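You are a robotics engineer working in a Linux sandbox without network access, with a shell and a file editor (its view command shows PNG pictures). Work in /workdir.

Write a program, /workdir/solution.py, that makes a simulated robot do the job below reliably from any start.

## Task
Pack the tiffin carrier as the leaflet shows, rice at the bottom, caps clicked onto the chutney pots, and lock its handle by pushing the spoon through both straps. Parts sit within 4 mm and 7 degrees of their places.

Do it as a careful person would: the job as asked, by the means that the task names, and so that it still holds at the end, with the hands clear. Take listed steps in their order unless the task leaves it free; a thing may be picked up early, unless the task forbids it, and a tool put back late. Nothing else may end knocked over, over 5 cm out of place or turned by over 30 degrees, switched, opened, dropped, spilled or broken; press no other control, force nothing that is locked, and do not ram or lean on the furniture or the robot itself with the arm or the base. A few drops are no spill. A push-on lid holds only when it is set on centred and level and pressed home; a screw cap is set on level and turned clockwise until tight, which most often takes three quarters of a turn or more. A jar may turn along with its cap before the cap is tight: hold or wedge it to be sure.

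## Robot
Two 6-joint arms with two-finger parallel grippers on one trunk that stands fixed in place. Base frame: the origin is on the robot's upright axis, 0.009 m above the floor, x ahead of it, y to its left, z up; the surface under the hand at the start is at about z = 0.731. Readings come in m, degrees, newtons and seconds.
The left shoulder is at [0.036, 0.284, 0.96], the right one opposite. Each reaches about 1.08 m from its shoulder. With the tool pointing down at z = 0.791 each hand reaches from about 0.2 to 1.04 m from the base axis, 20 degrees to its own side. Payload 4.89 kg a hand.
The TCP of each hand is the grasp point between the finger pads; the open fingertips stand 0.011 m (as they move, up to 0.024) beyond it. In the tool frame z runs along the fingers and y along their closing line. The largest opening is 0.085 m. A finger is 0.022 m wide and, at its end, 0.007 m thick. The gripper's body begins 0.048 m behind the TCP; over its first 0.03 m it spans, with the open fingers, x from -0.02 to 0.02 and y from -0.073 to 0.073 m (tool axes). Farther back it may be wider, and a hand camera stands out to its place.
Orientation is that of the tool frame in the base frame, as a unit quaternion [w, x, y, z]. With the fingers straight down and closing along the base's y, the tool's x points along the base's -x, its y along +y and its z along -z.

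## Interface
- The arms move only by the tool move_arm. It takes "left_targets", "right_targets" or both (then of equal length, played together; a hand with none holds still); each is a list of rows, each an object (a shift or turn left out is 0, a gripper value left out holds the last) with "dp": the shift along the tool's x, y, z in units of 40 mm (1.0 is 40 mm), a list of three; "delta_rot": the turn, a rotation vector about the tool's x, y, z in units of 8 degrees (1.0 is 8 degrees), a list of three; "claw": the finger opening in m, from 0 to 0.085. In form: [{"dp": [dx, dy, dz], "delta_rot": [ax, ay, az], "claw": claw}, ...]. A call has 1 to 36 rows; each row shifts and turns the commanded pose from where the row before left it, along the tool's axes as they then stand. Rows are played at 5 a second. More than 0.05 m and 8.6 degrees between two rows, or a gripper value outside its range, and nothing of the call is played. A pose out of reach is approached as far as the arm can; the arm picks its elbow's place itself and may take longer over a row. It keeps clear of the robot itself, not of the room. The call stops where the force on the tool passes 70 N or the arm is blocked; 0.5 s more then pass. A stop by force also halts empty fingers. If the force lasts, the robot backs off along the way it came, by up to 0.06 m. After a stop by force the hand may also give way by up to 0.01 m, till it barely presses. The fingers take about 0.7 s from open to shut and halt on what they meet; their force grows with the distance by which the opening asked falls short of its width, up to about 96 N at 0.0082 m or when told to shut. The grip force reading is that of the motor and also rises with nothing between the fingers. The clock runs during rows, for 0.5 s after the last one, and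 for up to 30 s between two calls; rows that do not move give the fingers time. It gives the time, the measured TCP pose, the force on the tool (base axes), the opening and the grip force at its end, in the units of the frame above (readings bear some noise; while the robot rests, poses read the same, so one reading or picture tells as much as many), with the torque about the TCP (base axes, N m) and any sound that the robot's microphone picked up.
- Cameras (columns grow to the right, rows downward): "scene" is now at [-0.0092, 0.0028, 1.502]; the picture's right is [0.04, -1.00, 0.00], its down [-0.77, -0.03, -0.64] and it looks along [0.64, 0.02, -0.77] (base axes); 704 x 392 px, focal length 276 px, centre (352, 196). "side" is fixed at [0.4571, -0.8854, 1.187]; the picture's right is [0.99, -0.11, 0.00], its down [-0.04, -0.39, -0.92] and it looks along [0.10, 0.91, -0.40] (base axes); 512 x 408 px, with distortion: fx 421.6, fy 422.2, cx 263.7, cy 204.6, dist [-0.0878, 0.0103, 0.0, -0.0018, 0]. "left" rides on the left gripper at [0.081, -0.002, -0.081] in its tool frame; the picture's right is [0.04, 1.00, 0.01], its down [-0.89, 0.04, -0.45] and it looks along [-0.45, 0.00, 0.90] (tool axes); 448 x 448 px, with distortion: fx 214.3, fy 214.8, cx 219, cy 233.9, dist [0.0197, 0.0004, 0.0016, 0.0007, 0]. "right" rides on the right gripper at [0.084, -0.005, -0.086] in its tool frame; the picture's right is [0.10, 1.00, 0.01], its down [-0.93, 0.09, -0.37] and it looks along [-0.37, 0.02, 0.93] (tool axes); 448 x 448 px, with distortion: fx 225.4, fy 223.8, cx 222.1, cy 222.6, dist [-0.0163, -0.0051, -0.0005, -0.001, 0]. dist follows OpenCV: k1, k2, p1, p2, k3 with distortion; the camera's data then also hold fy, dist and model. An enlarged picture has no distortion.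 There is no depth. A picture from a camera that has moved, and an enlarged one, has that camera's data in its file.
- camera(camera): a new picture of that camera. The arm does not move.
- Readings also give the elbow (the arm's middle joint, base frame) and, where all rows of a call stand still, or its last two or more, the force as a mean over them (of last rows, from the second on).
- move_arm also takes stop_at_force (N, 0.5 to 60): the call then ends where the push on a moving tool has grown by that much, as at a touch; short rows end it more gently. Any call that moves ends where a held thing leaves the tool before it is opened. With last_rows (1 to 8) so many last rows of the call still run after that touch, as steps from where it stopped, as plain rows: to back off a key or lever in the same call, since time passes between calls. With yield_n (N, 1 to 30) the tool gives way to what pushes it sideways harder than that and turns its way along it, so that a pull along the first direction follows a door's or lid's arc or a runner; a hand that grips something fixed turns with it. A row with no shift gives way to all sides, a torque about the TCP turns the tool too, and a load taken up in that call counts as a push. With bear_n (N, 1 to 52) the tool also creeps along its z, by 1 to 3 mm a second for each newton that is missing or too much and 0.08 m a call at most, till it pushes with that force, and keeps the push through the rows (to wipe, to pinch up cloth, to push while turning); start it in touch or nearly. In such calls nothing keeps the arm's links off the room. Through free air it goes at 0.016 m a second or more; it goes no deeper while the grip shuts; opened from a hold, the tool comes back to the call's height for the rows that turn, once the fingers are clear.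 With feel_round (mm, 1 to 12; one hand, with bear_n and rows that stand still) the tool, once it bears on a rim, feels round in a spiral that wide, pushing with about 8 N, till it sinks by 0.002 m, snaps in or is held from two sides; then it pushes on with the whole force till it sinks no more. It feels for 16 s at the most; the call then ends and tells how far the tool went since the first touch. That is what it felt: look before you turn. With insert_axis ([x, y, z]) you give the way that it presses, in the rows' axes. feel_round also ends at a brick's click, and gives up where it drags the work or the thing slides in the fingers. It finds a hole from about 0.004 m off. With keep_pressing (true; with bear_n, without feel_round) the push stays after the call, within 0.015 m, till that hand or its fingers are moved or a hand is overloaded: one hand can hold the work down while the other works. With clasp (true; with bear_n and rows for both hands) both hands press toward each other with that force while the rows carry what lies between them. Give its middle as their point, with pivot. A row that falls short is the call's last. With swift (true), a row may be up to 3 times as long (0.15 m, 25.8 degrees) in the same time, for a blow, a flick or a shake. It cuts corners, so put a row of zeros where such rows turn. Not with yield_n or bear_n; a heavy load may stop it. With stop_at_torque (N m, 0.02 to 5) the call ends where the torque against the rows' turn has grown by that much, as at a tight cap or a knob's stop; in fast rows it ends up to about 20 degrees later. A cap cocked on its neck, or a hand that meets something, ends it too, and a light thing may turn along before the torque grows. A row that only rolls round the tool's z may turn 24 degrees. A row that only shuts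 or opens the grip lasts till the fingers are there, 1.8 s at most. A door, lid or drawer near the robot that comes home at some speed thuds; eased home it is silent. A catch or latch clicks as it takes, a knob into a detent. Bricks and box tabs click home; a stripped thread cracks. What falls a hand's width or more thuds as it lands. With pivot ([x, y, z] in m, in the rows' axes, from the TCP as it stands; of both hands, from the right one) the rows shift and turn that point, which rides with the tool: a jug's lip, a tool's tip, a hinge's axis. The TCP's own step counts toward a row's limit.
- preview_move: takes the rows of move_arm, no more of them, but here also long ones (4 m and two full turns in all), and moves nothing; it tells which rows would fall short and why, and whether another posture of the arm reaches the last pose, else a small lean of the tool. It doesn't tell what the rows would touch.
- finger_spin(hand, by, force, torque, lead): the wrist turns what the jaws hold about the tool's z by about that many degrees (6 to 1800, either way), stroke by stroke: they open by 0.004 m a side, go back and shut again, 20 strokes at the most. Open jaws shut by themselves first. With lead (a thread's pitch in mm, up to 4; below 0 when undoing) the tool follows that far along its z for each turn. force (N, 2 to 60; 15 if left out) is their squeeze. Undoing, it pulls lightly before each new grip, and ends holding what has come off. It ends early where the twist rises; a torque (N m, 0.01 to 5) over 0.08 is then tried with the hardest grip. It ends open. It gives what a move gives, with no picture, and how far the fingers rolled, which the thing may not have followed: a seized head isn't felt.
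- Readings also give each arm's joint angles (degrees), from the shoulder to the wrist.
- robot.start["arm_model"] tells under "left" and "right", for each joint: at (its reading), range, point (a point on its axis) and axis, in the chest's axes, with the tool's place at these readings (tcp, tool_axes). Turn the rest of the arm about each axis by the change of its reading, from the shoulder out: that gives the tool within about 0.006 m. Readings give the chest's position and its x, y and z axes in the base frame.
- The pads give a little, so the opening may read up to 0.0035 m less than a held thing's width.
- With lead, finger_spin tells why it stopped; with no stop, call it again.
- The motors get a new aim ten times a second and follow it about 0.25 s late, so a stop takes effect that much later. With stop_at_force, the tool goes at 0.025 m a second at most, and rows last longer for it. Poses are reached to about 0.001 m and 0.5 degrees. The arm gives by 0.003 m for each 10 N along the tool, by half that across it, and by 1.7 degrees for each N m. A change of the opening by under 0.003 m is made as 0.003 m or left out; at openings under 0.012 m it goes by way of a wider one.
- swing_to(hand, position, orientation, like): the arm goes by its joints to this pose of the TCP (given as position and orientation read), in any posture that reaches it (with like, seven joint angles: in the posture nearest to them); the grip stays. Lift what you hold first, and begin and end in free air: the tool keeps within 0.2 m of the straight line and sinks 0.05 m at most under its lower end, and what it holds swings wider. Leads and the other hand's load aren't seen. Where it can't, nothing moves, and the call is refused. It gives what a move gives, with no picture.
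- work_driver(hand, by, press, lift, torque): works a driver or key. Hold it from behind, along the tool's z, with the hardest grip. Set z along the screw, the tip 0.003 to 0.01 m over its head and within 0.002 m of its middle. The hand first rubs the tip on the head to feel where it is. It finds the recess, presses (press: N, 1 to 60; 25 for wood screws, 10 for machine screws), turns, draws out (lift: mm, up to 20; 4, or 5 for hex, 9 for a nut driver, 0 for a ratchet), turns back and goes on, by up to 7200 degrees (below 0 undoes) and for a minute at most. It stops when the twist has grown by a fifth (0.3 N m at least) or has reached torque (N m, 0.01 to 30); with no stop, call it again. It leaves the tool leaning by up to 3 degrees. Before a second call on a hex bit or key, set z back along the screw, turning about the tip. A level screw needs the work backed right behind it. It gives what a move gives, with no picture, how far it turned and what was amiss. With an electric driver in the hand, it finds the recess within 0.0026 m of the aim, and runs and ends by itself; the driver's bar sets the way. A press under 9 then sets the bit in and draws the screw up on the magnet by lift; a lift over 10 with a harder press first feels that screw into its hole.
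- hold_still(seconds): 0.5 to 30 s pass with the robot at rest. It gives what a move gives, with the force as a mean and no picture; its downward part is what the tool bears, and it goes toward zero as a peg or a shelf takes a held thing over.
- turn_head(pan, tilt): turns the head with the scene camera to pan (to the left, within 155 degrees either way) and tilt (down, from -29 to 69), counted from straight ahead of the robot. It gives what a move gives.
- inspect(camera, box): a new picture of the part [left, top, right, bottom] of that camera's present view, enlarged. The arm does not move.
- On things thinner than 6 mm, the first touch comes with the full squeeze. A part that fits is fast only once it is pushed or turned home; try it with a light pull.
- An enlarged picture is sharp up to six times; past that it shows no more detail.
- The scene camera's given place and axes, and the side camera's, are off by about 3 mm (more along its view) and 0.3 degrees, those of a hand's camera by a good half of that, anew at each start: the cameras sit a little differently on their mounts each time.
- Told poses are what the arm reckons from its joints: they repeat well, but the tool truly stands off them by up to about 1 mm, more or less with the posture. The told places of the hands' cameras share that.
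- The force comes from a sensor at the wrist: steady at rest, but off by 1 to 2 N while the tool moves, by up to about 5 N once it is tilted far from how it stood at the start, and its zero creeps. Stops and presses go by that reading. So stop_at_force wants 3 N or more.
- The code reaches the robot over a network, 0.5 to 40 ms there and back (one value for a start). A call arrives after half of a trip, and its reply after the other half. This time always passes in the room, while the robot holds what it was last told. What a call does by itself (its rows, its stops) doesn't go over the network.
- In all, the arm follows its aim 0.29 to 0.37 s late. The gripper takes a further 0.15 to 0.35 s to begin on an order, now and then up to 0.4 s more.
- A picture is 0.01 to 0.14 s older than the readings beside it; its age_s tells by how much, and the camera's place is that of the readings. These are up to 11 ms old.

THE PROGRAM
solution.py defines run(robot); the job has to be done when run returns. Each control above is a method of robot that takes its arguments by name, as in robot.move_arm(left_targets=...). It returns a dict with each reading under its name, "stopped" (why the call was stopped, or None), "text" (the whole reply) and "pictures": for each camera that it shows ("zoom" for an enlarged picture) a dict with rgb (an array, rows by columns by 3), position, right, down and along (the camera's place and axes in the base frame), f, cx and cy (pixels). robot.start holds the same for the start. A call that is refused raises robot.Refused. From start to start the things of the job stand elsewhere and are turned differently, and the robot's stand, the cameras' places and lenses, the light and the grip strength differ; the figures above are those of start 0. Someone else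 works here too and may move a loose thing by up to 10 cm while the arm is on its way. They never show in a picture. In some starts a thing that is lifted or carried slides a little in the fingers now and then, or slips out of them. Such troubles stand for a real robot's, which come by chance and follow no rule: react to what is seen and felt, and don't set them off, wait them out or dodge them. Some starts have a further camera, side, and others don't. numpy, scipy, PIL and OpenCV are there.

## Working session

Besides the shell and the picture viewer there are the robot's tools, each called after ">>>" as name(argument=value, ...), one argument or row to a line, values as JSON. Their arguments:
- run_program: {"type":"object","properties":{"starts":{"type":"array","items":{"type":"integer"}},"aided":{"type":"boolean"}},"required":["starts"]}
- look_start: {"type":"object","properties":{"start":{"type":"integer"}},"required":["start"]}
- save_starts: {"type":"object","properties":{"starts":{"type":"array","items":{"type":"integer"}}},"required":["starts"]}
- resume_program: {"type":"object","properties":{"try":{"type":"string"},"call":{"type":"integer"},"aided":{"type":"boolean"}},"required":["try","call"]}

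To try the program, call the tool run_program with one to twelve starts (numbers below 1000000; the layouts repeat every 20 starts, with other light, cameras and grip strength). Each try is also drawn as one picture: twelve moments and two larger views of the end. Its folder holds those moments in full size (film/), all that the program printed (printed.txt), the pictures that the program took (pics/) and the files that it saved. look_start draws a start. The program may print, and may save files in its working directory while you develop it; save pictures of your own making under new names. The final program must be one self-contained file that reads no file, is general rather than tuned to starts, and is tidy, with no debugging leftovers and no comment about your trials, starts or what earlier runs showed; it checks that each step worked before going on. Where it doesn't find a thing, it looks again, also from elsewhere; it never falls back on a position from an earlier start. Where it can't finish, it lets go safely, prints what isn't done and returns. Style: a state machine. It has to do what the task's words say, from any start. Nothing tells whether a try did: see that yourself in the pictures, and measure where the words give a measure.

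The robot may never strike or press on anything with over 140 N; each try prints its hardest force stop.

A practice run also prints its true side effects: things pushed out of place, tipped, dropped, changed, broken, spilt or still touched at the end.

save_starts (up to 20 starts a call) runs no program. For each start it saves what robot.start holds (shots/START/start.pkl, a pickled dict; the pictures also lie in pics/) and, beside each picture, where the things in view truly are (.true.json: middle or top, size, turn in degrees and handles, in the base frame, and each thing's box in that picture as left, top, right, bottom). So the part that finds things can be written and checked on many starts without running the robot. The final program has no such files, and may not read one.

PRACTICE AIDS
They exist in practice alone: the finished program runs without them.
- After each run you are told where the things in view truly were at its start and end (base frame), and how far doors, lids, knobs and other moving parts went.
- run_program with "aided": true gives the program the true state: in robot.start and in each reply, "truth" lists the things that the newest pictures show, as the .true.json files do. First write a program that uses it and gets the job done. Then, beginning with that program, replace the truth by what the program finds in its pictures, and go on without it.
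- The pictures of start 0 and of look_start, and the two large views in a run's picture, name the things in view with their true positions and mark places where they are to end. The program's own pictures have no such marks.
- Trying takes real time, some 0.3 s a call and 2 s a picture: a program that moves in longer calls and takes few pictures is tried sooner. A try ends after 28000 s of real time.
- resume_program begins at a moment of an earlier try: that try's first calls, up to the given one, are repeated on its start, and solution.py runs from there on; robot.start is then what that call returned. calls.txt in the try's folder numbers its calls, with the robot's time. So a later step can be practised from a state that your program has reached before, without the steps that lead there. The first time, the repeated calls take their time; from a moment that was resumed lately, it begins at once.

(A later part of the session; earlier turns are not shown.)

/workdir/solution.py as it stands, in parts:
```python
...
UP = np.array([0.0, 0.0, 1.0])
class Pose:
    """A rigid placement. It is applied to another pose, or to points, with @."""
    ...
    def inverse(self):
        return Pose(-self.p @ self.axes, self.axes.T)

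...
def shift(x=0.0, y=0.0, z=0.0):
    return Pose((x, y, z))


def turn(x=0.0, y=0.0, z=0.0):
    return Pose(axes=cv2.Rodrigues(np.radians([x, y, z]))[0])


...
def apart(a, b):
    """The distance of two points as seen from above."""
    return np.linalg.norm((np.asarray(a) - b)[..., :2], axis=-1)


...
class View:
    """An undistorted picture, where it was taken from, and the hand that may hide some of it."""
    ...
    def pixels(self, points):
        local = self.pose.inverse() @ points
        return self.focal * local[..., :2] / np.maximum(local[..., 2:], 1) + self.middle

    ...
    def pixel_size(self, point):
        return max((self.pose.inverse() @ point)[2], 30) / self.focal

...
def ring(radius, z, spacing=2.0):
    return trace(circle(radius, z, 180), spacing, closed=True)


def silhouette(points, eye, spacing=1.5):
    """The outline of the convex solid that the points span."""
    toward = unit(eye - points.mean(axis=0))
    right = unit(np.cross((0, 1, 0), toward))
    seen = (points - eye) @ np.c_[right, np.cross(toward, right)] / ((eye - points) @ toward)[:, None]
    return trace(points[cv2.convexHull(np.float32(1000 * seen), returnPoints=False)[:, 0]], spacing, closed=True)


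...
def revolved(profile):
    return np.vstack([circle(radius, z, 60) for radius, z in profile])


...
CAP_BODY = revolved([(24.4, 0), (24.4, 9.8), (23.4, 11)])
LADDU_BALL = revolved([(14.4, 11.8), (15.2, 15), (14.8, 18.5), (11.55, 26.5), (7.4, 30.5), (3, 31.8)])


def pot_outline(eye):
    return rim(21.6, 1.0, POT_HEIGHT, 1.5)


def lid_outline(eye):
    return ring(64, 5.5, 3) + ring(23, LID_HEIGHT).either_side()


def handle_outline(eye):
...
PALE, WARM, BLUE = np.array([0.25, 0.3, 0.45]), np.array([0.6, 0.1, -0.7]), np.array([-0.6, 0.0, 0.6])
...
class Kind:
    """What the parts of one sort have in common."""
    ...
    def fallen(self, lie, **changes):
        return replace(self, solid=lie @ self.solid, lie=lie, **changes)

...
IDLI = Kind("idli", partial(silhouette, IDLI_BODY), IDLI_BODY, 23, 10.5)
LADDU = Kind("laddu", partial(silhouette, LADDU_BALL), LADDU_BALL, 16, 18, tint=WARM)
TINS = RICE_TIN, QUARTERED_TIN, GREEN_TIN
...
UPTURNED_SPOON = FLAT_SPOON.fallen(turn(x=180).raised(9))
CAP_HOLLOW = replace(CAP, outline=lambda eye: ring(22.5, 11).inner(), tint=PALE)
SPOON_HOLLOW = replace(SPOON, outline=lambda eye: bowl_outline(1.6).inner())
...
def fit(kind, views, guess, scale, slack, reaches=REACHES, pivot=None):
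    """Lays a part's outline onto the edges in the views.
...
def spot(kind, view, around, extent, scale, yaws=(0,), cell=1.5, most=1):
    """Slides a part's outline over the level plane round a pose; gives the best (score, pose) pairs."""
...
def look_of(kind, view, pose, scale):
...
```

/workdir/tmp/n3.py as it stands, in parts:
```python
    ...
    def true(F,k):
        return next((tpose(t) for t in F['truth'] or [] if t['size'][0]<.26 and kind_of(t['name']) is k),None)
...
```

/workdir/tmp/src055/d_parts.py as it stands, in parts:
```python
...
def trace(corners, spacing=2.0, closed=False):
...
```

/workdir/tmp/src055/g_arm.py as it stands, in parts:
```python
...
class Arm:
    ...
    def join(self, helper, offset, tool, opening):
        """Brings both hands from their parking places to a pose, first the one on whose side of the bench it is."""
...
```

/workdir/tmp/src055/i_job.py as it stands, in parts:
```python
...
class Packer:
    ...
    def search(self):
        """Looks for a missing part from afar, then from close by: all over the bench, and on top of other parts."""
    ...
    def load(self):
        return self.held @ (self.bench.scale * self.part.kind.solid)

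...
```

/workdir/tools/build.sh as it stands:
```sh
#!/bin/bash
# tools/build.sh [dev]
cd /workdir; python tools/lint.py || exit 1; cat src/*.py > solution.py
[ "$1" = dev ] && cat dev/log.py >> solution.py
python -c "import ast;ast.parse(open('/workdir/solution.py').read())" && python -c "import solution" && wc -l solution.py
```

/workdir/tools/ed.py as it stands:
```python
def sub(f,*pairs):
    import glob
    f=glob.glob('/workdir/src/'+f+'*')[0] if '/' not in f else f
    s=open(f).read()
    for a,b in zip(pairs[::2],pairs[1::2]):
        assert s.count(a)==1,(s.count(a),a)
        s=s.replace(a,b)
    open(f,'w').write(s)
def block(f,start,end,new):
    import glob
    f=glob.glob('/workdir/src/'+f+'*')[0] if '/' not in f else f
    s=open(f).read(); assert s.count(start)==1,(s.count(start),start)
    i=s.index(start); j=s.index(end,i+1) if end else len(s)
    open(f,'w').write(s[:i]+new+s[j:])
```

```bash
cd /workdir && head -c 900 shots/11/pics/000_scene.true.json; echo; cat > tmp/tl.py <<'E'
import json,glob,sys,numpy as np
for s in sorted(map(int,[d.split('/')[-1] for d in glob.glob('shots/*')]),key=lambda s:(s%20,s)):
    if len(sys.argv)>1 and str(s) not in sys.argv[1:]: continue
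    T={}
    for f in glob.glob(f'shots/{s}/pics/*.true.json'):
        j=json.load(open(f)); j=j['things'] if isinstance(j,dict) else j
        for t in j: T[(t['name'],tuple(t.get('centre') or t.get('top') or ()))]=t
    fr=[t for t in T.values() if 'frame' in t['name']]
    rice=[t for t in T.values() if 'rice' in t['name']][0]
    bz=1000*(rice['centre'][2]-rice['size'][2]/2)
    out=[]
    for t in T.values():
        if 'centre' in t and any(k in t['name'] for k in ('idli','laddu','pot','spoon','handle','lid',' tin')) and (t.get('tilt') or 0)>2:
            out.append('%s %s dz %.0f tilt %s'%(t['name'][-12:],np.round(1000*np.array(t['centre'][:2])).astype(int),1000*t['centre'][2]-bz,t['tilt']))
    print(s,'n',len(T),'|',' | '.join(out))
E
python tmp/tl.py
```

```text
{"time_s": 0.0, "things": [{"name": "lemon rice tin", "centre": [0.619, -0.161, 0.779], "size": [0.151, 0.129, 0.047], "yaw": 62.0, "tilt": 0, "foot_top_z": [0.755, 0.803], "box": [385, 185, 422, 216]}, {"name": "quartered tiffin tin", "centre": [0.577, 0.194, 0.779], "size": [0.151, 0.129, 0.047], "yaw": -65.0, "tilt": 0, "foot_top_z": [0.755, 0.803], "box": [294, 189, 333, 221]}, {"name": "green lined tiffin tin", "centre": [0.739, 0.205, 0.779], "size": [0.151, 0.129, 0.047], "yaw": -87.0, "tilt": 0, "foot_top_z": [0.755, 0.803], "box": [300, 163, 335, 190]}, {"name": "small idli", "centre": [0.592, -0.334, 0.766], "size": [0.047, 0.047, 0.022], "yaw": -52.0, "tilt": 0, "foot_top_z": [0.755, 0.777], "box": [441, 205, 453, 215]}, {"name": "small idli", "centre": [0.796, 0.447, 0.755], "size": [0.047, 0.047, 0.022], "yaw": -78.0, "tilt": 0, "foot_top_z": [0.744, 0.766], "box": [264, 166
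0 n 16 | blue pot cap [ 802 -325] dz 2 tilt 20
1 n 16 | blue pot cap [ 761 -300] dz 0 tilt 15
2 n 16 | small idli [527 361] dz 5 tilt 29
3 n 16 | small idli [584 422] dz 4 tilt 24
4 n 16 | small idli [636 412] dz 4 tilt 24
5 n 16 | small idli [803 289] dz 3 tilt 19
6 n 16 | small idli [630 431] dz 2 tilt 18 | small idli [771 430] dz 2 tilt 19
7 n 16 | 
8 n 16 | small idli [616 509] dz 3 tilt 21
9 n 16 | 
10 n 16 | 
30 n 16 | small idli [496 406] dz 1 tilt 5 | laddu [483 -32] dz 7 tilt 7
11 n 16 | laddu [475  47] dz 2 tilt 113
31 n 16 | laddu [475  47] dz 2 tilt 113
51 n 16 | laddu [474  47] dz 2 tilt 112
71 n 16 | laddu [475  47] dz 2 tilt 112
12 n 16 | small idli [601 444] dz 2 tilt 19 | small idli [382 394] dz 6 tilt 33
13 n 16 | small idli [462 323] dz 5 tilt 34
33 n 16 | small idli [462 323] dz 5 tilt 35
14 n 16 | small idli [633 377] dz 6 tilt 30
34 n 16 | small idli [633 377] dz 6 tilt 30
15 n 16 | small idli [838 256] dz 2 tilt 18
16 n 16 | 
17 n 16 | laddu [447 -54] dz 3 tilt 112
57 n 16 | laddu [462 -54] dz 5 tilt 72
77 n 16 | laddu [462 -54] dz 5 tilt 72
18 n 16 | small idli [642 409] dz 5 tilt 33
38 n 16 | small idli [643 409] dz 5 tilt 32
19 n 16 | ocking spoon [436  57] dz 11 tilt 6
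```

```bash
cd /workdir && cat tools/mont.py; ls runs/056_start14/pics | grep png | tail -4; grep -n "" runs/056_start10/calls.txt | sed -n '560,640p' | awk '{printf "%s %s %s; ", $1,$2,$4}'; ls runs/056_start10/pics | grep png | awk -F_ '$1>560 && $1<650' | tr '\n' ' '
```

```text
import sys
from PIL import Image
out=sys.argv[1]; cols=int(sys.argv[2]); fs=sys.argv[3:]
ims=[Image.open(f).convert('RGB') for f in fs]
w=max(i.width for i in ims); h=max(i.height for i in ims)
rows=(len(ims)+cols-1)//cols
M=Image.new('RGB',(w*cols,h*rows))
for k,i in enumerate(ims): M.paste(i,((k%cols)*w,(k//cols)*h))
M.save(out)
338_zoom.png
340_zoom.png
342_zoom.png
344_zoom.png
560:560 1084.0 inspect; 561:561 1087.5 move_arm; 562:562 1087.5 inspect; 563:563 1094.6 move_arm; 564:564 1097.5 move_arm; 565:565 1097.5 inspect; 566:566 1099.2 move_arm; 567:567 1102.9 move_arm; 568:568 1104.6 move_arm; 569:569 1105.8 move_arm; 570:570 1108.5 move_arm; 571:571 1108.5 inspect; 572:572 1110.9 move_arm; 573:573 1114.7 move_arm; 574:574 1114.7 inspect; 575:575 1116.6 move_arm; 576:576 1117.9 move_arm; 577:577 1117.9 inspect; 578:578 1117.9 inspect; 579:579 1120.0 move_arm; 580:580 1122.7 move_arm; 581:581 1124.0 move_arm; 582:582 1124.0 inspect; 583:583 1125.1 move_arm; 584:584 1133.0 move_arm; 585:585 1134.1 move_arm; 586:586 1135.4 move_arm; 587:587 1137.5 move_arm; 588:588 1138.7 move_arm; 589:589 1140.6 move_arm; 590:590 1140.6 inspect; 591:591 1143.9 move_arm; 592:592 1143.9 inspect; 593:593 1146.4 move_arm; 594:594 1146.4 inspect; 595:595 1148.3 move_arm; 596:596 1148.3 inspect; 597:597 1151.4 move_arm; 598:598 1154.1 move_arm; 599:599 1154.1 inspect; 600:600 1155.8 move_arm; 601:601 1159.5 move_arm; 602:602 1161.2 move_arm; 603:603 1163.0 move_arm; 604:604 1165.8 move_arm; 605:605 1165.8 inspect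; 606:606 1168.1 move_arm; 607:607 1170.6 move_arm; 608:608 1170.6 inspect; 609:609 1171.5 move_arm; 610:610 1172.4 move_arm; 611:611 1173.3 move_arm; 612:612 1175.0 move_arm; 613:613 1182.9 move_arm; 614:614 1184.8 move_arm; 615:615 1184.8 inspect; 616:616 1192.8 move_arm; 617:617 1195.8 move_arm; 618:618 1195.8 inspect; 619:619 1203.3 move_arm; 620:620 1203.4 inspect; 621:621 1203.4 inspect; 622:622 1203.4 inspect; 623:623 1203.4 inspect; 624:624 1203.4 inspect; 625:625 1203.4 inspect; 626:626 1207.2 move_arm; 627:627 1210.8 move_arm; 628:628 1210.8 inspect; 629:629 1213.2 move_arm; 630:630 1213.2 inspect; 631:631 1215.5 move_arm; 632:632 1215.5 inspect; 633:633 1218.9 move_arm; 634:634 1218.9 inspect; 635:635 1221.2 move_arm; 636:636 1221.2 inspect; 637:637 1223.6 move_arm; 638:638 1223.6 inspect; 639:639 1227.9 move_arm; 640:640 1232.0 move_arm; 563_zoom.png 573_zoom.png 575_zoom.png 579_zoom.png 581_zoom.png 584_zoom.png 591_zoom.png 594_zoom.png 596_zoom.png 597_zoom.png 601_zoom.png 609_zoom.png 611_zoom.png 615_zoom.png 617_zoom.png 621_zoom.png 627_zoom.png 630_zoom.png 633_zoom.png 634_zoom.png 638_zoom.png 646_zoom.png 648_zoom.png 
```

View /workdir/runs/056_start10/film.png

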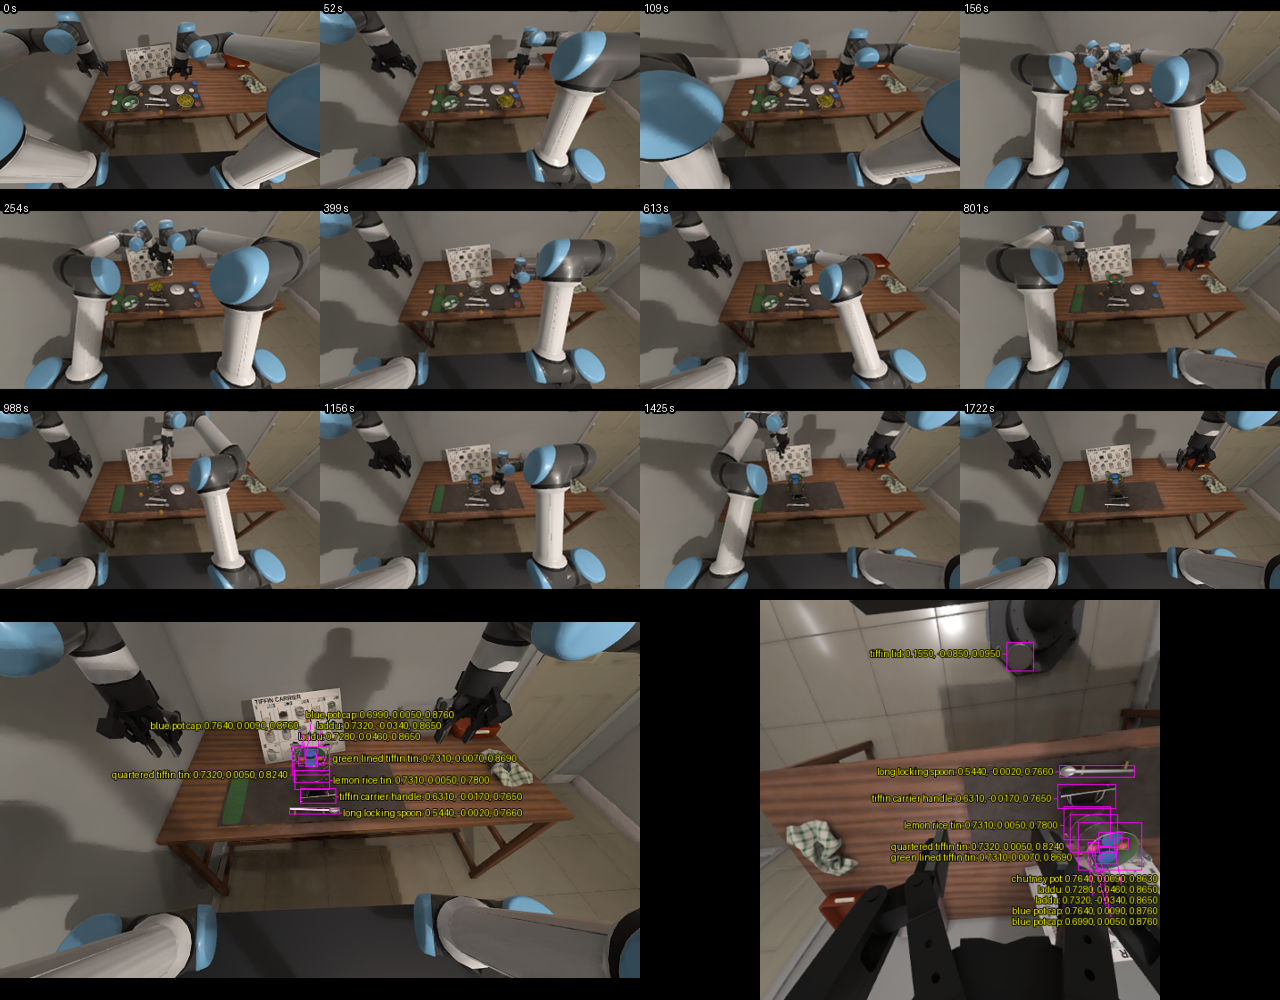

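```bash
cd /workdir && ls runs/056_start10/pics | grep png | awk -F_ '$1>644 && $1<700' | tr '\n' ' '; P=runs/056_start10/pics; F=$(ls $P | grep png | awk -F_ '$1>652 && $1<690' | head -7 | sed "s#^#$P/#"); for f in $F; do cat ${f%png}json; echo; done; python tools/mont.py tmp/a.png 4 $F runs/056_start14/pics/344_zoom.png
```

```text
646_zoom.png 648_zoom.png 650_zoom.png 652_zoom.png 655_zoom.png 662_zoom.png 665_zoom.png 672_zoom.png 675_zoom.png 677_zoom.png 678_zoom.png 679_zoom.png 680_zoom.png 681_zoom.png 682_zoom.png 685_zoom.png 687_zoom.png 689_zoom.png 692_zoom.png 694_zoom.png 696_zoom.png 699_zoom.png {"position": [0.7853, -0.2468, 0.9174], "right": [-0.7648, -0.6441, -0.016], "down": [-0.5761, 0.6724, 0.4648], "along": [-0.2887, 0.3647, -0.8852], "f": 488.6, "cx": 179.3, "cy": 221.2, "age_s": 0.088}
{"position": [0.7856, -0.2485, 0.9174], "right": [-0.7648, -0.6442, -0.0103], "down": [-0.5724, 0.6723, 0.4694], "along": [-0.2954, 0.3648, -0.883], "f": 344.0, "cx": 189.7, "cy": 172.1, "age_s": 0.087}
{"position": [0.7156, -0.0437, 1.0879], "right": [-0.5511, -0.8343, -0.0156], "down": [-0.7386, 0.479, 0.4743], "along": [-0.3882, 0.273, -0.8802], "f": 344.6, "cx": 191.1, "cy": 172.9, "age_s": 0.094}
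{"position": [0.6922, -0.0876, 1.095], "right": [0.5029, -0.8116, -0.2973], "down": [-0.7451, -0.5814, 0.3269], "along": [-0.4382, 0.0571, -0.8971], "f": 556.6, "cx": 205.3, "cy": 417.3, "age_s": 0.081}
{"position": [0.5906, 0.0716, 1.0955], "right": [-0.0069, -0.9791, 0.2031], "down": [-0.9797, 0.0474, 0.1948], "along": [-0.2004, -0.1976, -0.9596], "f": 560.1, "cx": 206.5, "cy": 418.4, "age_s": 0.104}
{"position": [-0.0095, -0.0031, 1.5015], "right": [-0.0396, -0.9992, 0.0], "down": [-0.7707, 0.0305, -0.6365], "along": [0.636, -0.0252, -0.7713], "f": 1203.8, "cx": 799.7, "cy": 382.3, "age_s": 0.107}
{"position": [-0.0095, -0.0031, 1.5015], "right": [-0.0396, -0.9992, 0.0], "down": [-0.7707, 0.0305, -0.6365], "along": [0.636, -0.0252, -0.7713], "f": 1005.2, "cx": 780.4, "cy": 133.4, "age_s": 0.084}
```

View /workdir/tmp/a.png

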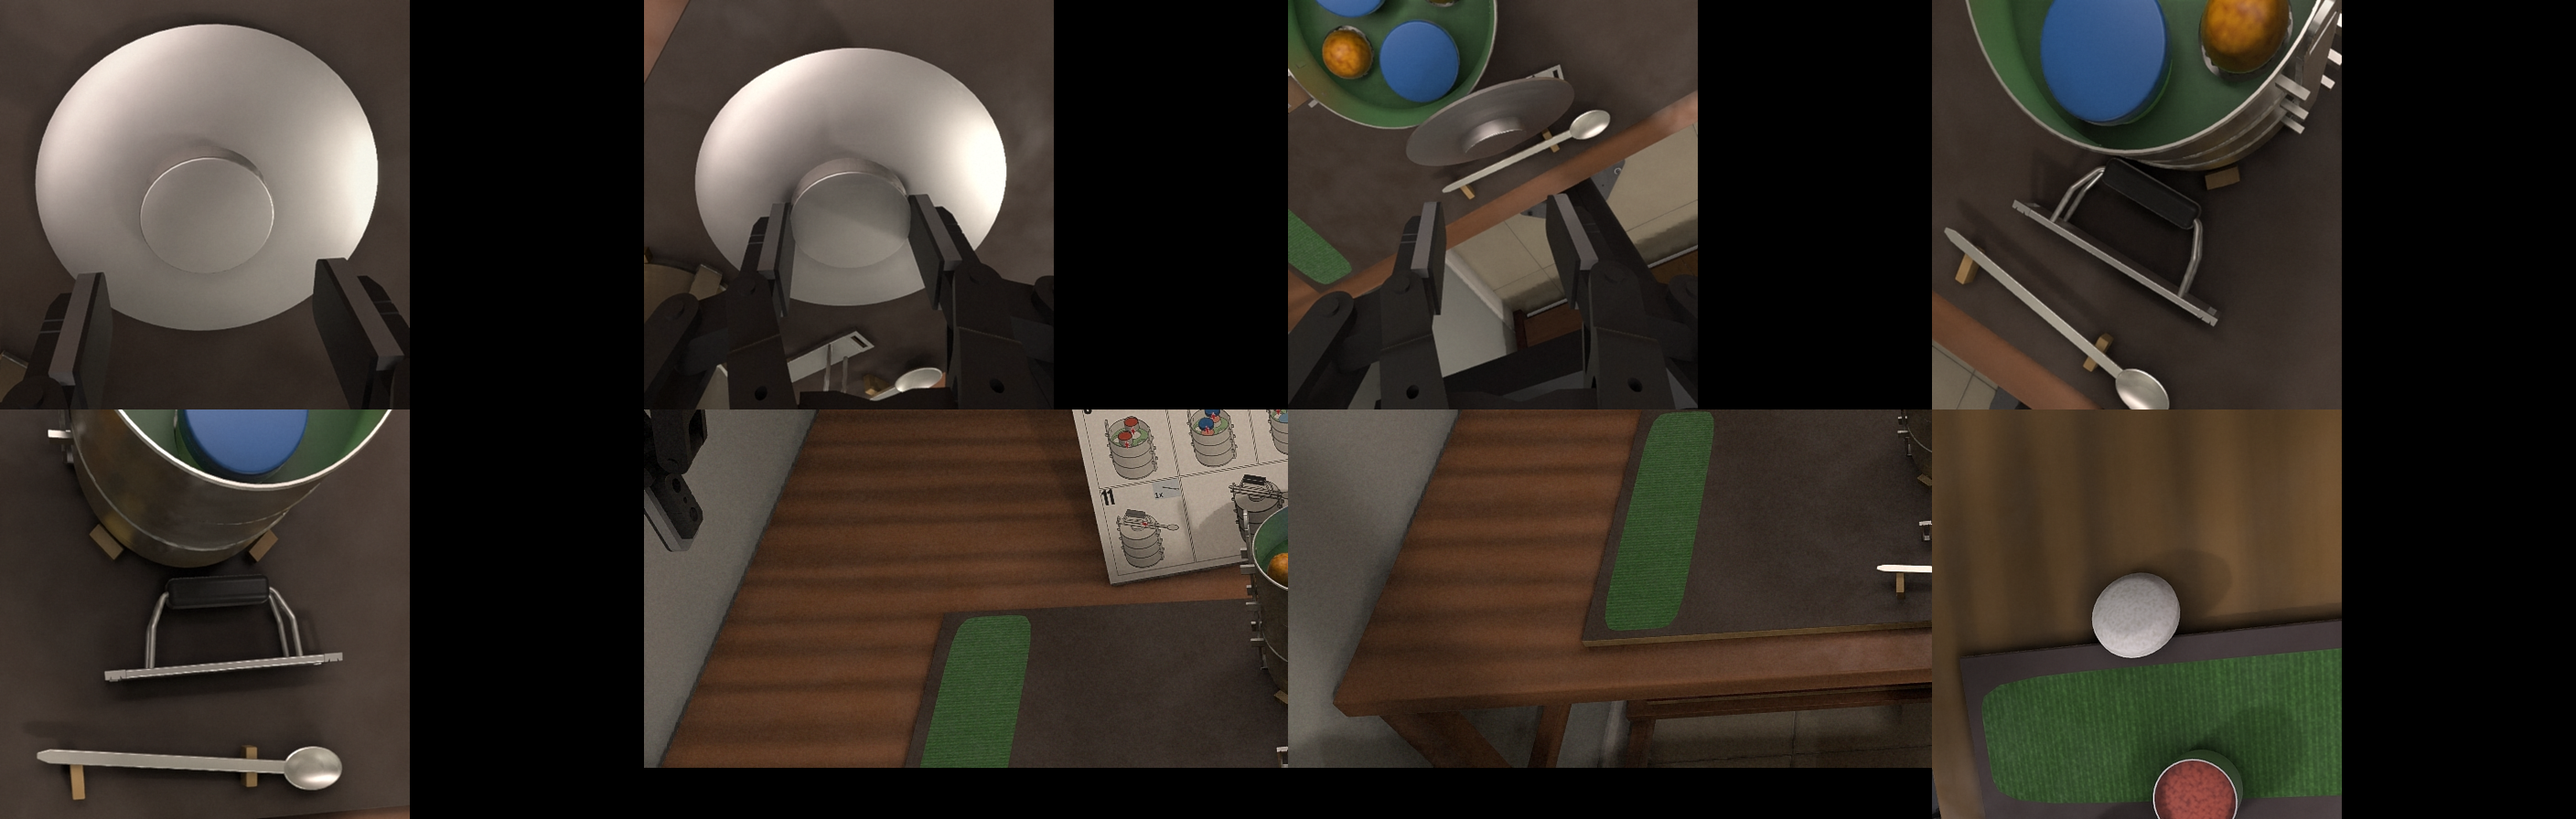

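```bash
cd /workdir && cat tools/slips.py; cat > tmp/sl2.py <<'E'
import glob,re,pickle,numpy as np,sys
for f in sorted(glob.glob('runs/0*/trace.txt')):
    r=f.split('/')[1]
    if int(r[:3])<24 or 35<=int(r[:3])<=48: continue
    L=open(f).read().split('\n'); log=None; state=None; fr=None
    for i,l in enumerate(L):
        m=re.match(r'\s*(\d+) ([A-Z_]{3,}) (.*)',l)
        if m: state=(m.group(2),m.group(3))
        m=re.search(r'calibrate frame q \S+ \[(.*?)\]',l)
        if m: fr=np.array(m.group(1).split(),float)
        if 'TROUBLE' in l and 'slipped' in l:
            log=log or pickle.load(open(f'runs/{r}/log.pkl','rb'))[0]
            n=int(l.split()[0])
            while log[n][0]!='move_arm': n-=1
            h='left' if 'left_targets' in log[n][1] else 'right'
            p=1000*np.array(log[n][2][h+'_position'])-fr
            nt=0
            for k in L[i+1:]:
                m=re.match(r'\s*(\d+) (LOOK|SEARCH) (.*)',k)
                if m and not m.group(3).startswith(state[1].split(' left')[0].split(' right')[0].strip()): break
                nt+='TROUBLE' in k
            print(r,state,np.round(p),'r %.0f'%np.hypot(*p[:2]),'troubles after',nt)
E
python tmp/sl2.py
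```

```text
# python tools/slips.py RUNGLOB : losses of the load (time since closing, height, way) ; and landing shorts per kind
import sys,collections; sys.path.insert(0,'/workdir/tools')
from d import *
np.set_printoptions(precision=0)
for r in sorted(glob.glob('/workdir/runs/'+sys.argv[1]+'*')):
    try: L=pickle.load(open(r+'/log.pkl','rb')); L[1][0]['who']
    except Exception: continue
    takes={F['views'][0][0]:F['kind'] for F in L[1] if F['who']=='take'}; kind=None; t0=None
    for i,(n,kw,q) in enumerate(L[0]):
        kind=takes.get(i,kind)
        if n!='move_arm' or 'refused' in q: continue
        h='left' if 'left_targets' in kw else 'right'; row=kw[h+'_targets'][0]; p=1000*np.array(q[h+'_position'])
        if 'dp' not in row: t0,p0,b=q['time_s'],p,'bear_n' in kw
        elif 'left the tool' in str(q['stopped']) and not b: print(r[14:],i,kind,'%.1fs'%(q['time_s']-t0),p-p0,q['text'].partition('heard:')[2][:12].strip())
028_start20 ('PLACE', 'spoon ') [  12. -255.  177.] r 255 troubles after 1
032_start41 ('AIM', 'pot 2 ') [ 70. -37. 247.] r 79 troubles after 2
034_start60 ('AIM', 'pot 2 ') [ 71.  52. 244.] r 88 troubles after 1
034_start60 ('TAKE', 'handle right') [-125.   -1.   94.] r 125 troubles after 0
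034_start68 ('AIM', 'lid ') [ 11.  -9. 241.] r 14 troubles after 0
049_start143 ('TAKE', 'lid right') [  29. -205.  176.] r 207 troubles after 0
049_start143 ('TAKE', 'handle right') [-135.  -46.  206.] r 142 troubles after 0
049_start148 ('TAKE', 'pot 1 right') [  22. -317.   77.] r 318 troubles after 0
049_start149 ('TAKE', 'quartered tin right') [-212. -256.  100.] r 332 troubles after 0
052_start142 ('TAKE', 'handle right') [-120.   11.  180.] r 121 troubles after 0
052_start164 ('TAKE', 'rice tin left') [-167.  260.  100.] r 309 troubles after 1
054_start189 ('TAKE', 'pot 2 left') [ 78. 371.  81.] r 379 troubles after 0
054_start189 ('AIM', 'cap 2 ') [ -53. -124.  232.] r 135 troubles after 0
055_start202 ('TAKE', 'pot 2 right') [ -54. -306.   68.] r 311 troubles after 0
055_start205 ('TAKE', 'pot 2 right') [ -61. -350.  231.] r 355 troubles after 1
055_start205 ('TAKE', 'pot 2 right') [ -73. -348.   79.] r 355 troubles after 0
055_start205 ('PLACE', 'lid ') [ -3.   0. 178.] r 3 troubles after 2
```

```bash
cd /workdir && ls src
python - <<'E'
import sys; sys.path.insert(0,'tools')
from ed import *
import glob
f=[x for x in glob.glob('src/*.py') if 'def pot_outline' in open(x).read()][0]; print(f)
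sub(f,'''LADDU_BALL = revolved([(14.4, 11.8), (15.2, 15), (14.8, 18.5), (11.55, 26.5), (7.4, 30.5), (3, 31.8)])

''','''LADDU_BALL = revolved([(14.4, 11.8), (15.2, 15), (14.8, 18.5), (11.55, 26.5), (7.4, 30.5), (3, 31.8)])
LADDU_CUP = revolved([(12, 0), (16, 11.8)])
LADDU_BRIM, LADDU_MIDDLE = ring(14.4, 11.8, 1.5), shift(z=15.5)


def laddu_outline(eye):
    """The ball, as far as its paper cup doesn't hide it."""
    ball, brim = silhouette(LADDU_BALL, eye), LADDU_BRIM.points
    return ball[ball.points[:, 2] > 11.9] + LADDU_BRIM[np.sum((brim - LADDU_MIDDLE.p) * (eye - brim), axis=1) > 0]

''','''LADDU = Kind("laddu", partial(silhouette, LADDU_BALL), LADDU_BALL, 16, 18, tint=WARM)''',
'''LADDU = Kind("laddu", laddu_outline, np.r_[LADDU_BALL, LADDU_CUP], 16, 18, tint=WARM)''',
'''CAP_HOLLOW = ''','''TIPPED_LADDUS = [LADDU.fallen(lie, outline=partial(LADDU.seen, lie, 1), period=360, yaws=range(0, 360, 15))
                 for lie in (shift(x=-7) @ LADDU_MIDDLE @ turn(y=tilt) @ LADDU_MIDDLE.inverse() for tilt in (72, 112))]
CAP_HOLLOW = ''')
E
bash tools/build.sh
cat > tmp/lb.py <<'E'
import sys,glob,json,pickle; sys.path.insert(0,'.')
from solution import *
from PIL import Image
from multiprocessing import Pool
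cv2.setNumThreads(1)
np.set_printoptions(precision=0,suppress=True)
def truth(s):
    T={}
    for f in glob.glob(f'shots/{s}/pics/*.true.json'):
        for t in json.load(open(f))['things']: T[(t['name'],tuple(t['centre']))]=t
    return list(T.values())
def job(s):
    T=truth(s); rice=[t for t in T if 'rice' in t['name']][0]; bz=1000*rice['foot_top_z'][0]; sc=rice['size'][1]/.1272
    L=[(1000*np.array(t['centre']),t['tilt']) for t in T if t['name']=='laddu']; out=[]
    fs=sorted(glob.glob(f'runs/056_start{s}/pics/*_zoom.json'),key=lambda f:int(f.split('/')[-1].split('_')[0]))
    for f in fs[:260]:
        p=json.load(open(f))
        if p['position'][2]<1.0: continue
        p['rgb']=np.array(Image.open(f[:-4]+'png').convert('RGB')); v=View(p,Pose())
        h,w=v.rgb.shape[:2]; ray=v.pose.axes@np.r_[((w/2,h/2)-v.middle)/v.focal,1]; mid=v.pose.p+ray*(bz-v.pose.p[2])/ray[2]
        head=p['position'][2]>1.45
        for k,form in enumerate([LADDU]+TIPPED_LADDUS):
            for score,pose in spot(form,v,Pose(mid),(170,210) if head else (140,140),sc,form.yaws,2.5 if k else 1.5,8):
                if score<.5: continue
                l=look_of(form,v,pose,sc)
                q=fit(form,[v],pose,sc,(4,4,0,0,0,3*bool(k),.03)).quality
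                d,t=min((apart(c,pose.p),t) for c,t in L)
                near=min(T,key=lambda t:apart(1000*np.array(t['centre']),pose.p))
                out.append((s,f,head,k,score,q,l.warmth,l.green,t if d<28 else None,pose.p,near['name'],apart(1000*np.array(near['centre']),pose.p),v.pixels(pose.p+18*UP),v.pixel_size(pose.p)))
    return out
if __name__=='__main__':
    R=sum(Pool(4).map(job,range(10,20)),[]); pickle.dump(R,open('tmp/lb.pkl','wb'))
E
nproc; time python tmp/lb.py
python - <<'E'
import pickle,numpy as np
R=pickle.load(open('/workdir/tmp/lb.pkl','rb'))
np.set_printoptions(precision=0,suppress=True)
print('true tipped')
for r in [r for r in R if r[8] and r[8]>50][:45]: print(r[0],r[1][-13:-10],r[2],r[3],'%.2f %.2f w%.2f'%r[4:7],r[9])
print('false',len([r for r in R if r[8] is None and r[3]]))
for r in sorted([r for r in R if r[8] is None and r[3] and r[6]>.3],key=lambda r:-r[4]-r[5])[:30]: print(r[0],r[1][-13:-10],r[2],r[3],'%.2f %.2f w%.2f'%r[4:7],r[9],r[10],'%.0f'%r[11])
E
```

```text
a_geometry.py
b_gripper.py
c_view.py
d_parts.py
e_sight.py
f_bench.py
g_arm.py
h_plan.py
i_job.py
src/d_parts.py
unused TIPPED_LADDUS
2156 solution.py
2
true tipped
11 006 True 0 0.61 0.45 w0.70 [464.  44. 755.]
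11 006 True 1 0.79 0.41 w0.76 [460.  45. 755.]
11 006 True 2 0.91 0.60 w0.74 [460.  43. 755.]
11 015 True 0 0.56 0.46 w0.69 [464.  44. 755.]
11 015 True 1 0.71 0.22 w0.73 [460.  43. 755.]
11 015 True 2 0.81 0.57 w0.73 [460.  43. 755.]
11 126 False 2 0.60 0.37 w0.13 [467.  54. 755.]
11 572 True 0 0.55 0.47 w0.69 [464.  43. 755.]
11 572 True 1 0.71 0.21 w0.73 [460.  45. 755.]
11 572 True 2 0.81 0.55 w0.72 [460.  43. 755.]
11 587 False 1 0.50 0.35 w0.38 [467.  55. 755.]
11 587 False 2 0.74 0.45 w0.43 [465.  52. 755.]
11 612 True 0 0.54 0.45 w0.68 [464.  43. 755.]
11 612 True 1 0.71 0.23 w0.72 [460.  45. 755.]
11 612 True 2 0.81 0.52 w0.71 [460.  43. 755.]
11 627 False 1 0.52 0.34 w0.35 [468.  55. 755.]
11 627 False 2 0.76 0.46 w0.43 [465.  53. 755.]
11 652 True 0 0.54 0.45 w0.68 [464.  43. 755.]
11 652 True 1 0.71 0.23 w0.73 [460.  45. 755.]
11 652 True 2 0.81 0.53 w0.72 [460.  43. 755.]
11 667 False 1 0.52 0.35 w0.36 [468.  55. 755.]
11 667 False 2 0.77 0.46 w0.45 [465.  53. 755.]
11 693 True 0 0.55 0.45 w0.68 [464.  43. 755.]
11 693 True 1 0.71 0.22 w0.72 [460.  45. 755.]
11 693 True 2 0.81 0.53 w0.72 [460.  43. 755.]
11 708 False 1 0.51 0.35 w0.38 [468.  54. 755.]
11 708 False 2 0.77 0.45 w0.44 [465.  52. 755.]
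11 735 True 0 0.55 0.46 w0.68 [464.  43. 755.]
11 735 True 1 0.71 0.42 w0.72 [460.  45. 755.]
11 735 True 2 0.81 0.54 w0.72 [460.  43. 755.]
11 750 False 2 0.78 0.47 w0.42 [466.  52. 755.]
11 777 True 0 0.54 0.45 w0.68 [464.  43. 755.]
11 777 True 1 0.71 0.22 w0.72 [460.  45. 755.]
11 777 True 2 0.81 0.51 w0.71 [460.  43. 755.]
17 006 True 0 0.57 0.48 w0.70 [436. -54. 756.]
17 006 True 1 0.77 0.30 w0.77 [433. -53. 756.]
17 006 True 2 0.90 0.63 w0.73 [433. -55. 756.]
17 015 True 1 0.69 0.29 w0.73 [433. -53. 756.]
17 015 True 2 0.80 0.62 w0.72 [433. -55. 756.]
17 072 False 2 0.69 0.38 w0.22 [440. -64. 756.]
17 589 True 0 0.50 0.51 w0.68 [437. -55. 756.]
17 589 True 1 0.68 0.28 w0.71 [431. -51. 756.]
17 589 True 2 0.80 0.64 w0.70 [431. -54. 756.]
17 610 False 1 0.50 0.38 w0.53 [444. -62. 756.]
17 610 False 2 0.78 0.30 w0.50 [442. -62. 756.]
false 3477
17 588 True 1 0.94 0.52 w0.59 [837.  41. 756.] green lined tiffin tin 201
18 629 False 1 0.93 0.49 w0.86 [585.   1. 745.] tiffin carrier handle 125
10 679 True 1 0.93 0.48 w0.63 [845. -40. 752.] tiffin lid 196
15 589 False 1 0.92 0.47 w0.64 [713. -43. 751.] laddu 115
18 631 False 1 0.93 0.46 w0.85 [554.  -1. 745.] tiffin carrier handle 95
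11 611 True 1 0.95 0.44 w0.62 [857.  77. 755.] green lined tiffin tin 174
18 631 False 1 0.93 0.46 w0.82 [547.  99. 745.] laddu 78
11 651 True 1 0.95 0.43 w0.61 [857.  77. 755.] green lined tiffin tin 174
16 022 False 1 0.51 0.87 w0.69 [572. 287. 759.] chutney pot 11
11 734 True 1 0.95 0.42 w0.62 [857.  77. 755.] green lined tiffin tin 174
11 692 True 1 0.95 0.42 w0.62 [857.  77. 755.] green lined tiffin tin 174
11 571 True 1 0.95 0.42 w0.62 [857.  77. 755.] green lined tiffin tin 174
11 776 True 1 0.95 0.41 w0.62 [857.  77. 755.] green lined tiffin tin 174
15 567 False 1 0.93 0.43 w0.63 [706. -38. 751.] laddu 106
10 788 True 1 0.94 0.41 w0.68 [840.  55. 752.] quartered tiffin tin 166
16 121 False 1 0.90 0.45 w0.75 [564. 298. 759.] chutney pot 3
11 734 True 2 0.94 0.40 w0.62 [860.  72. 755.] green lined tiffin tin 180
10 679 True 1 0.93 0.41 w0.67 [840.  55. 752.] quartered tiffin tin 166
10 752 True 1 0.93 0.40 w0.69 [843.  55. 752.] quartered tiffin tin 168
15 605 False 1 0.93 0.40 w0.55 [ 672. -151.  751.] laddu 96
10 823 True 1 0.94 0.39 w0.69 [840.  55. 752.] quartered tiffin tin 166
10 788 True 1 0.93 0.39 w0.65 [848. -42. 752.] tiffin lid 195
11 571 True 2 0.94 0.38 w0.62 [860.  72. 755.] green lined tiffin tin 180
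17 708 True 1 0.93 0.39 w0.58 [842.  46. 756.] green lined tiffin tin 200
10 748 False 1 0.95 0.38 w0.72 [732. -44. 752.] tiffin carrier handle 127
13 583 False 1 0.92 0.39 w0.43 [625. -16. 748.] laddu 48
19 048 False 1 0.66 0.66 w0.50 [ 632. -270.  759.] chutney pot 8
19 597 False 1 0.94 0.37 w0.75 [647.  31. 759.] laddu 109
17 787 True 1 0.93 0.38 w0.58 [842.  46. 756.] green lined tiffin tin 200
16 632 False 1 0.92 0.39 w0.67 [579. -52. 759.] laddu 86
real	2m23.229s
user	4m41.287s
sys	0m1.482s
```

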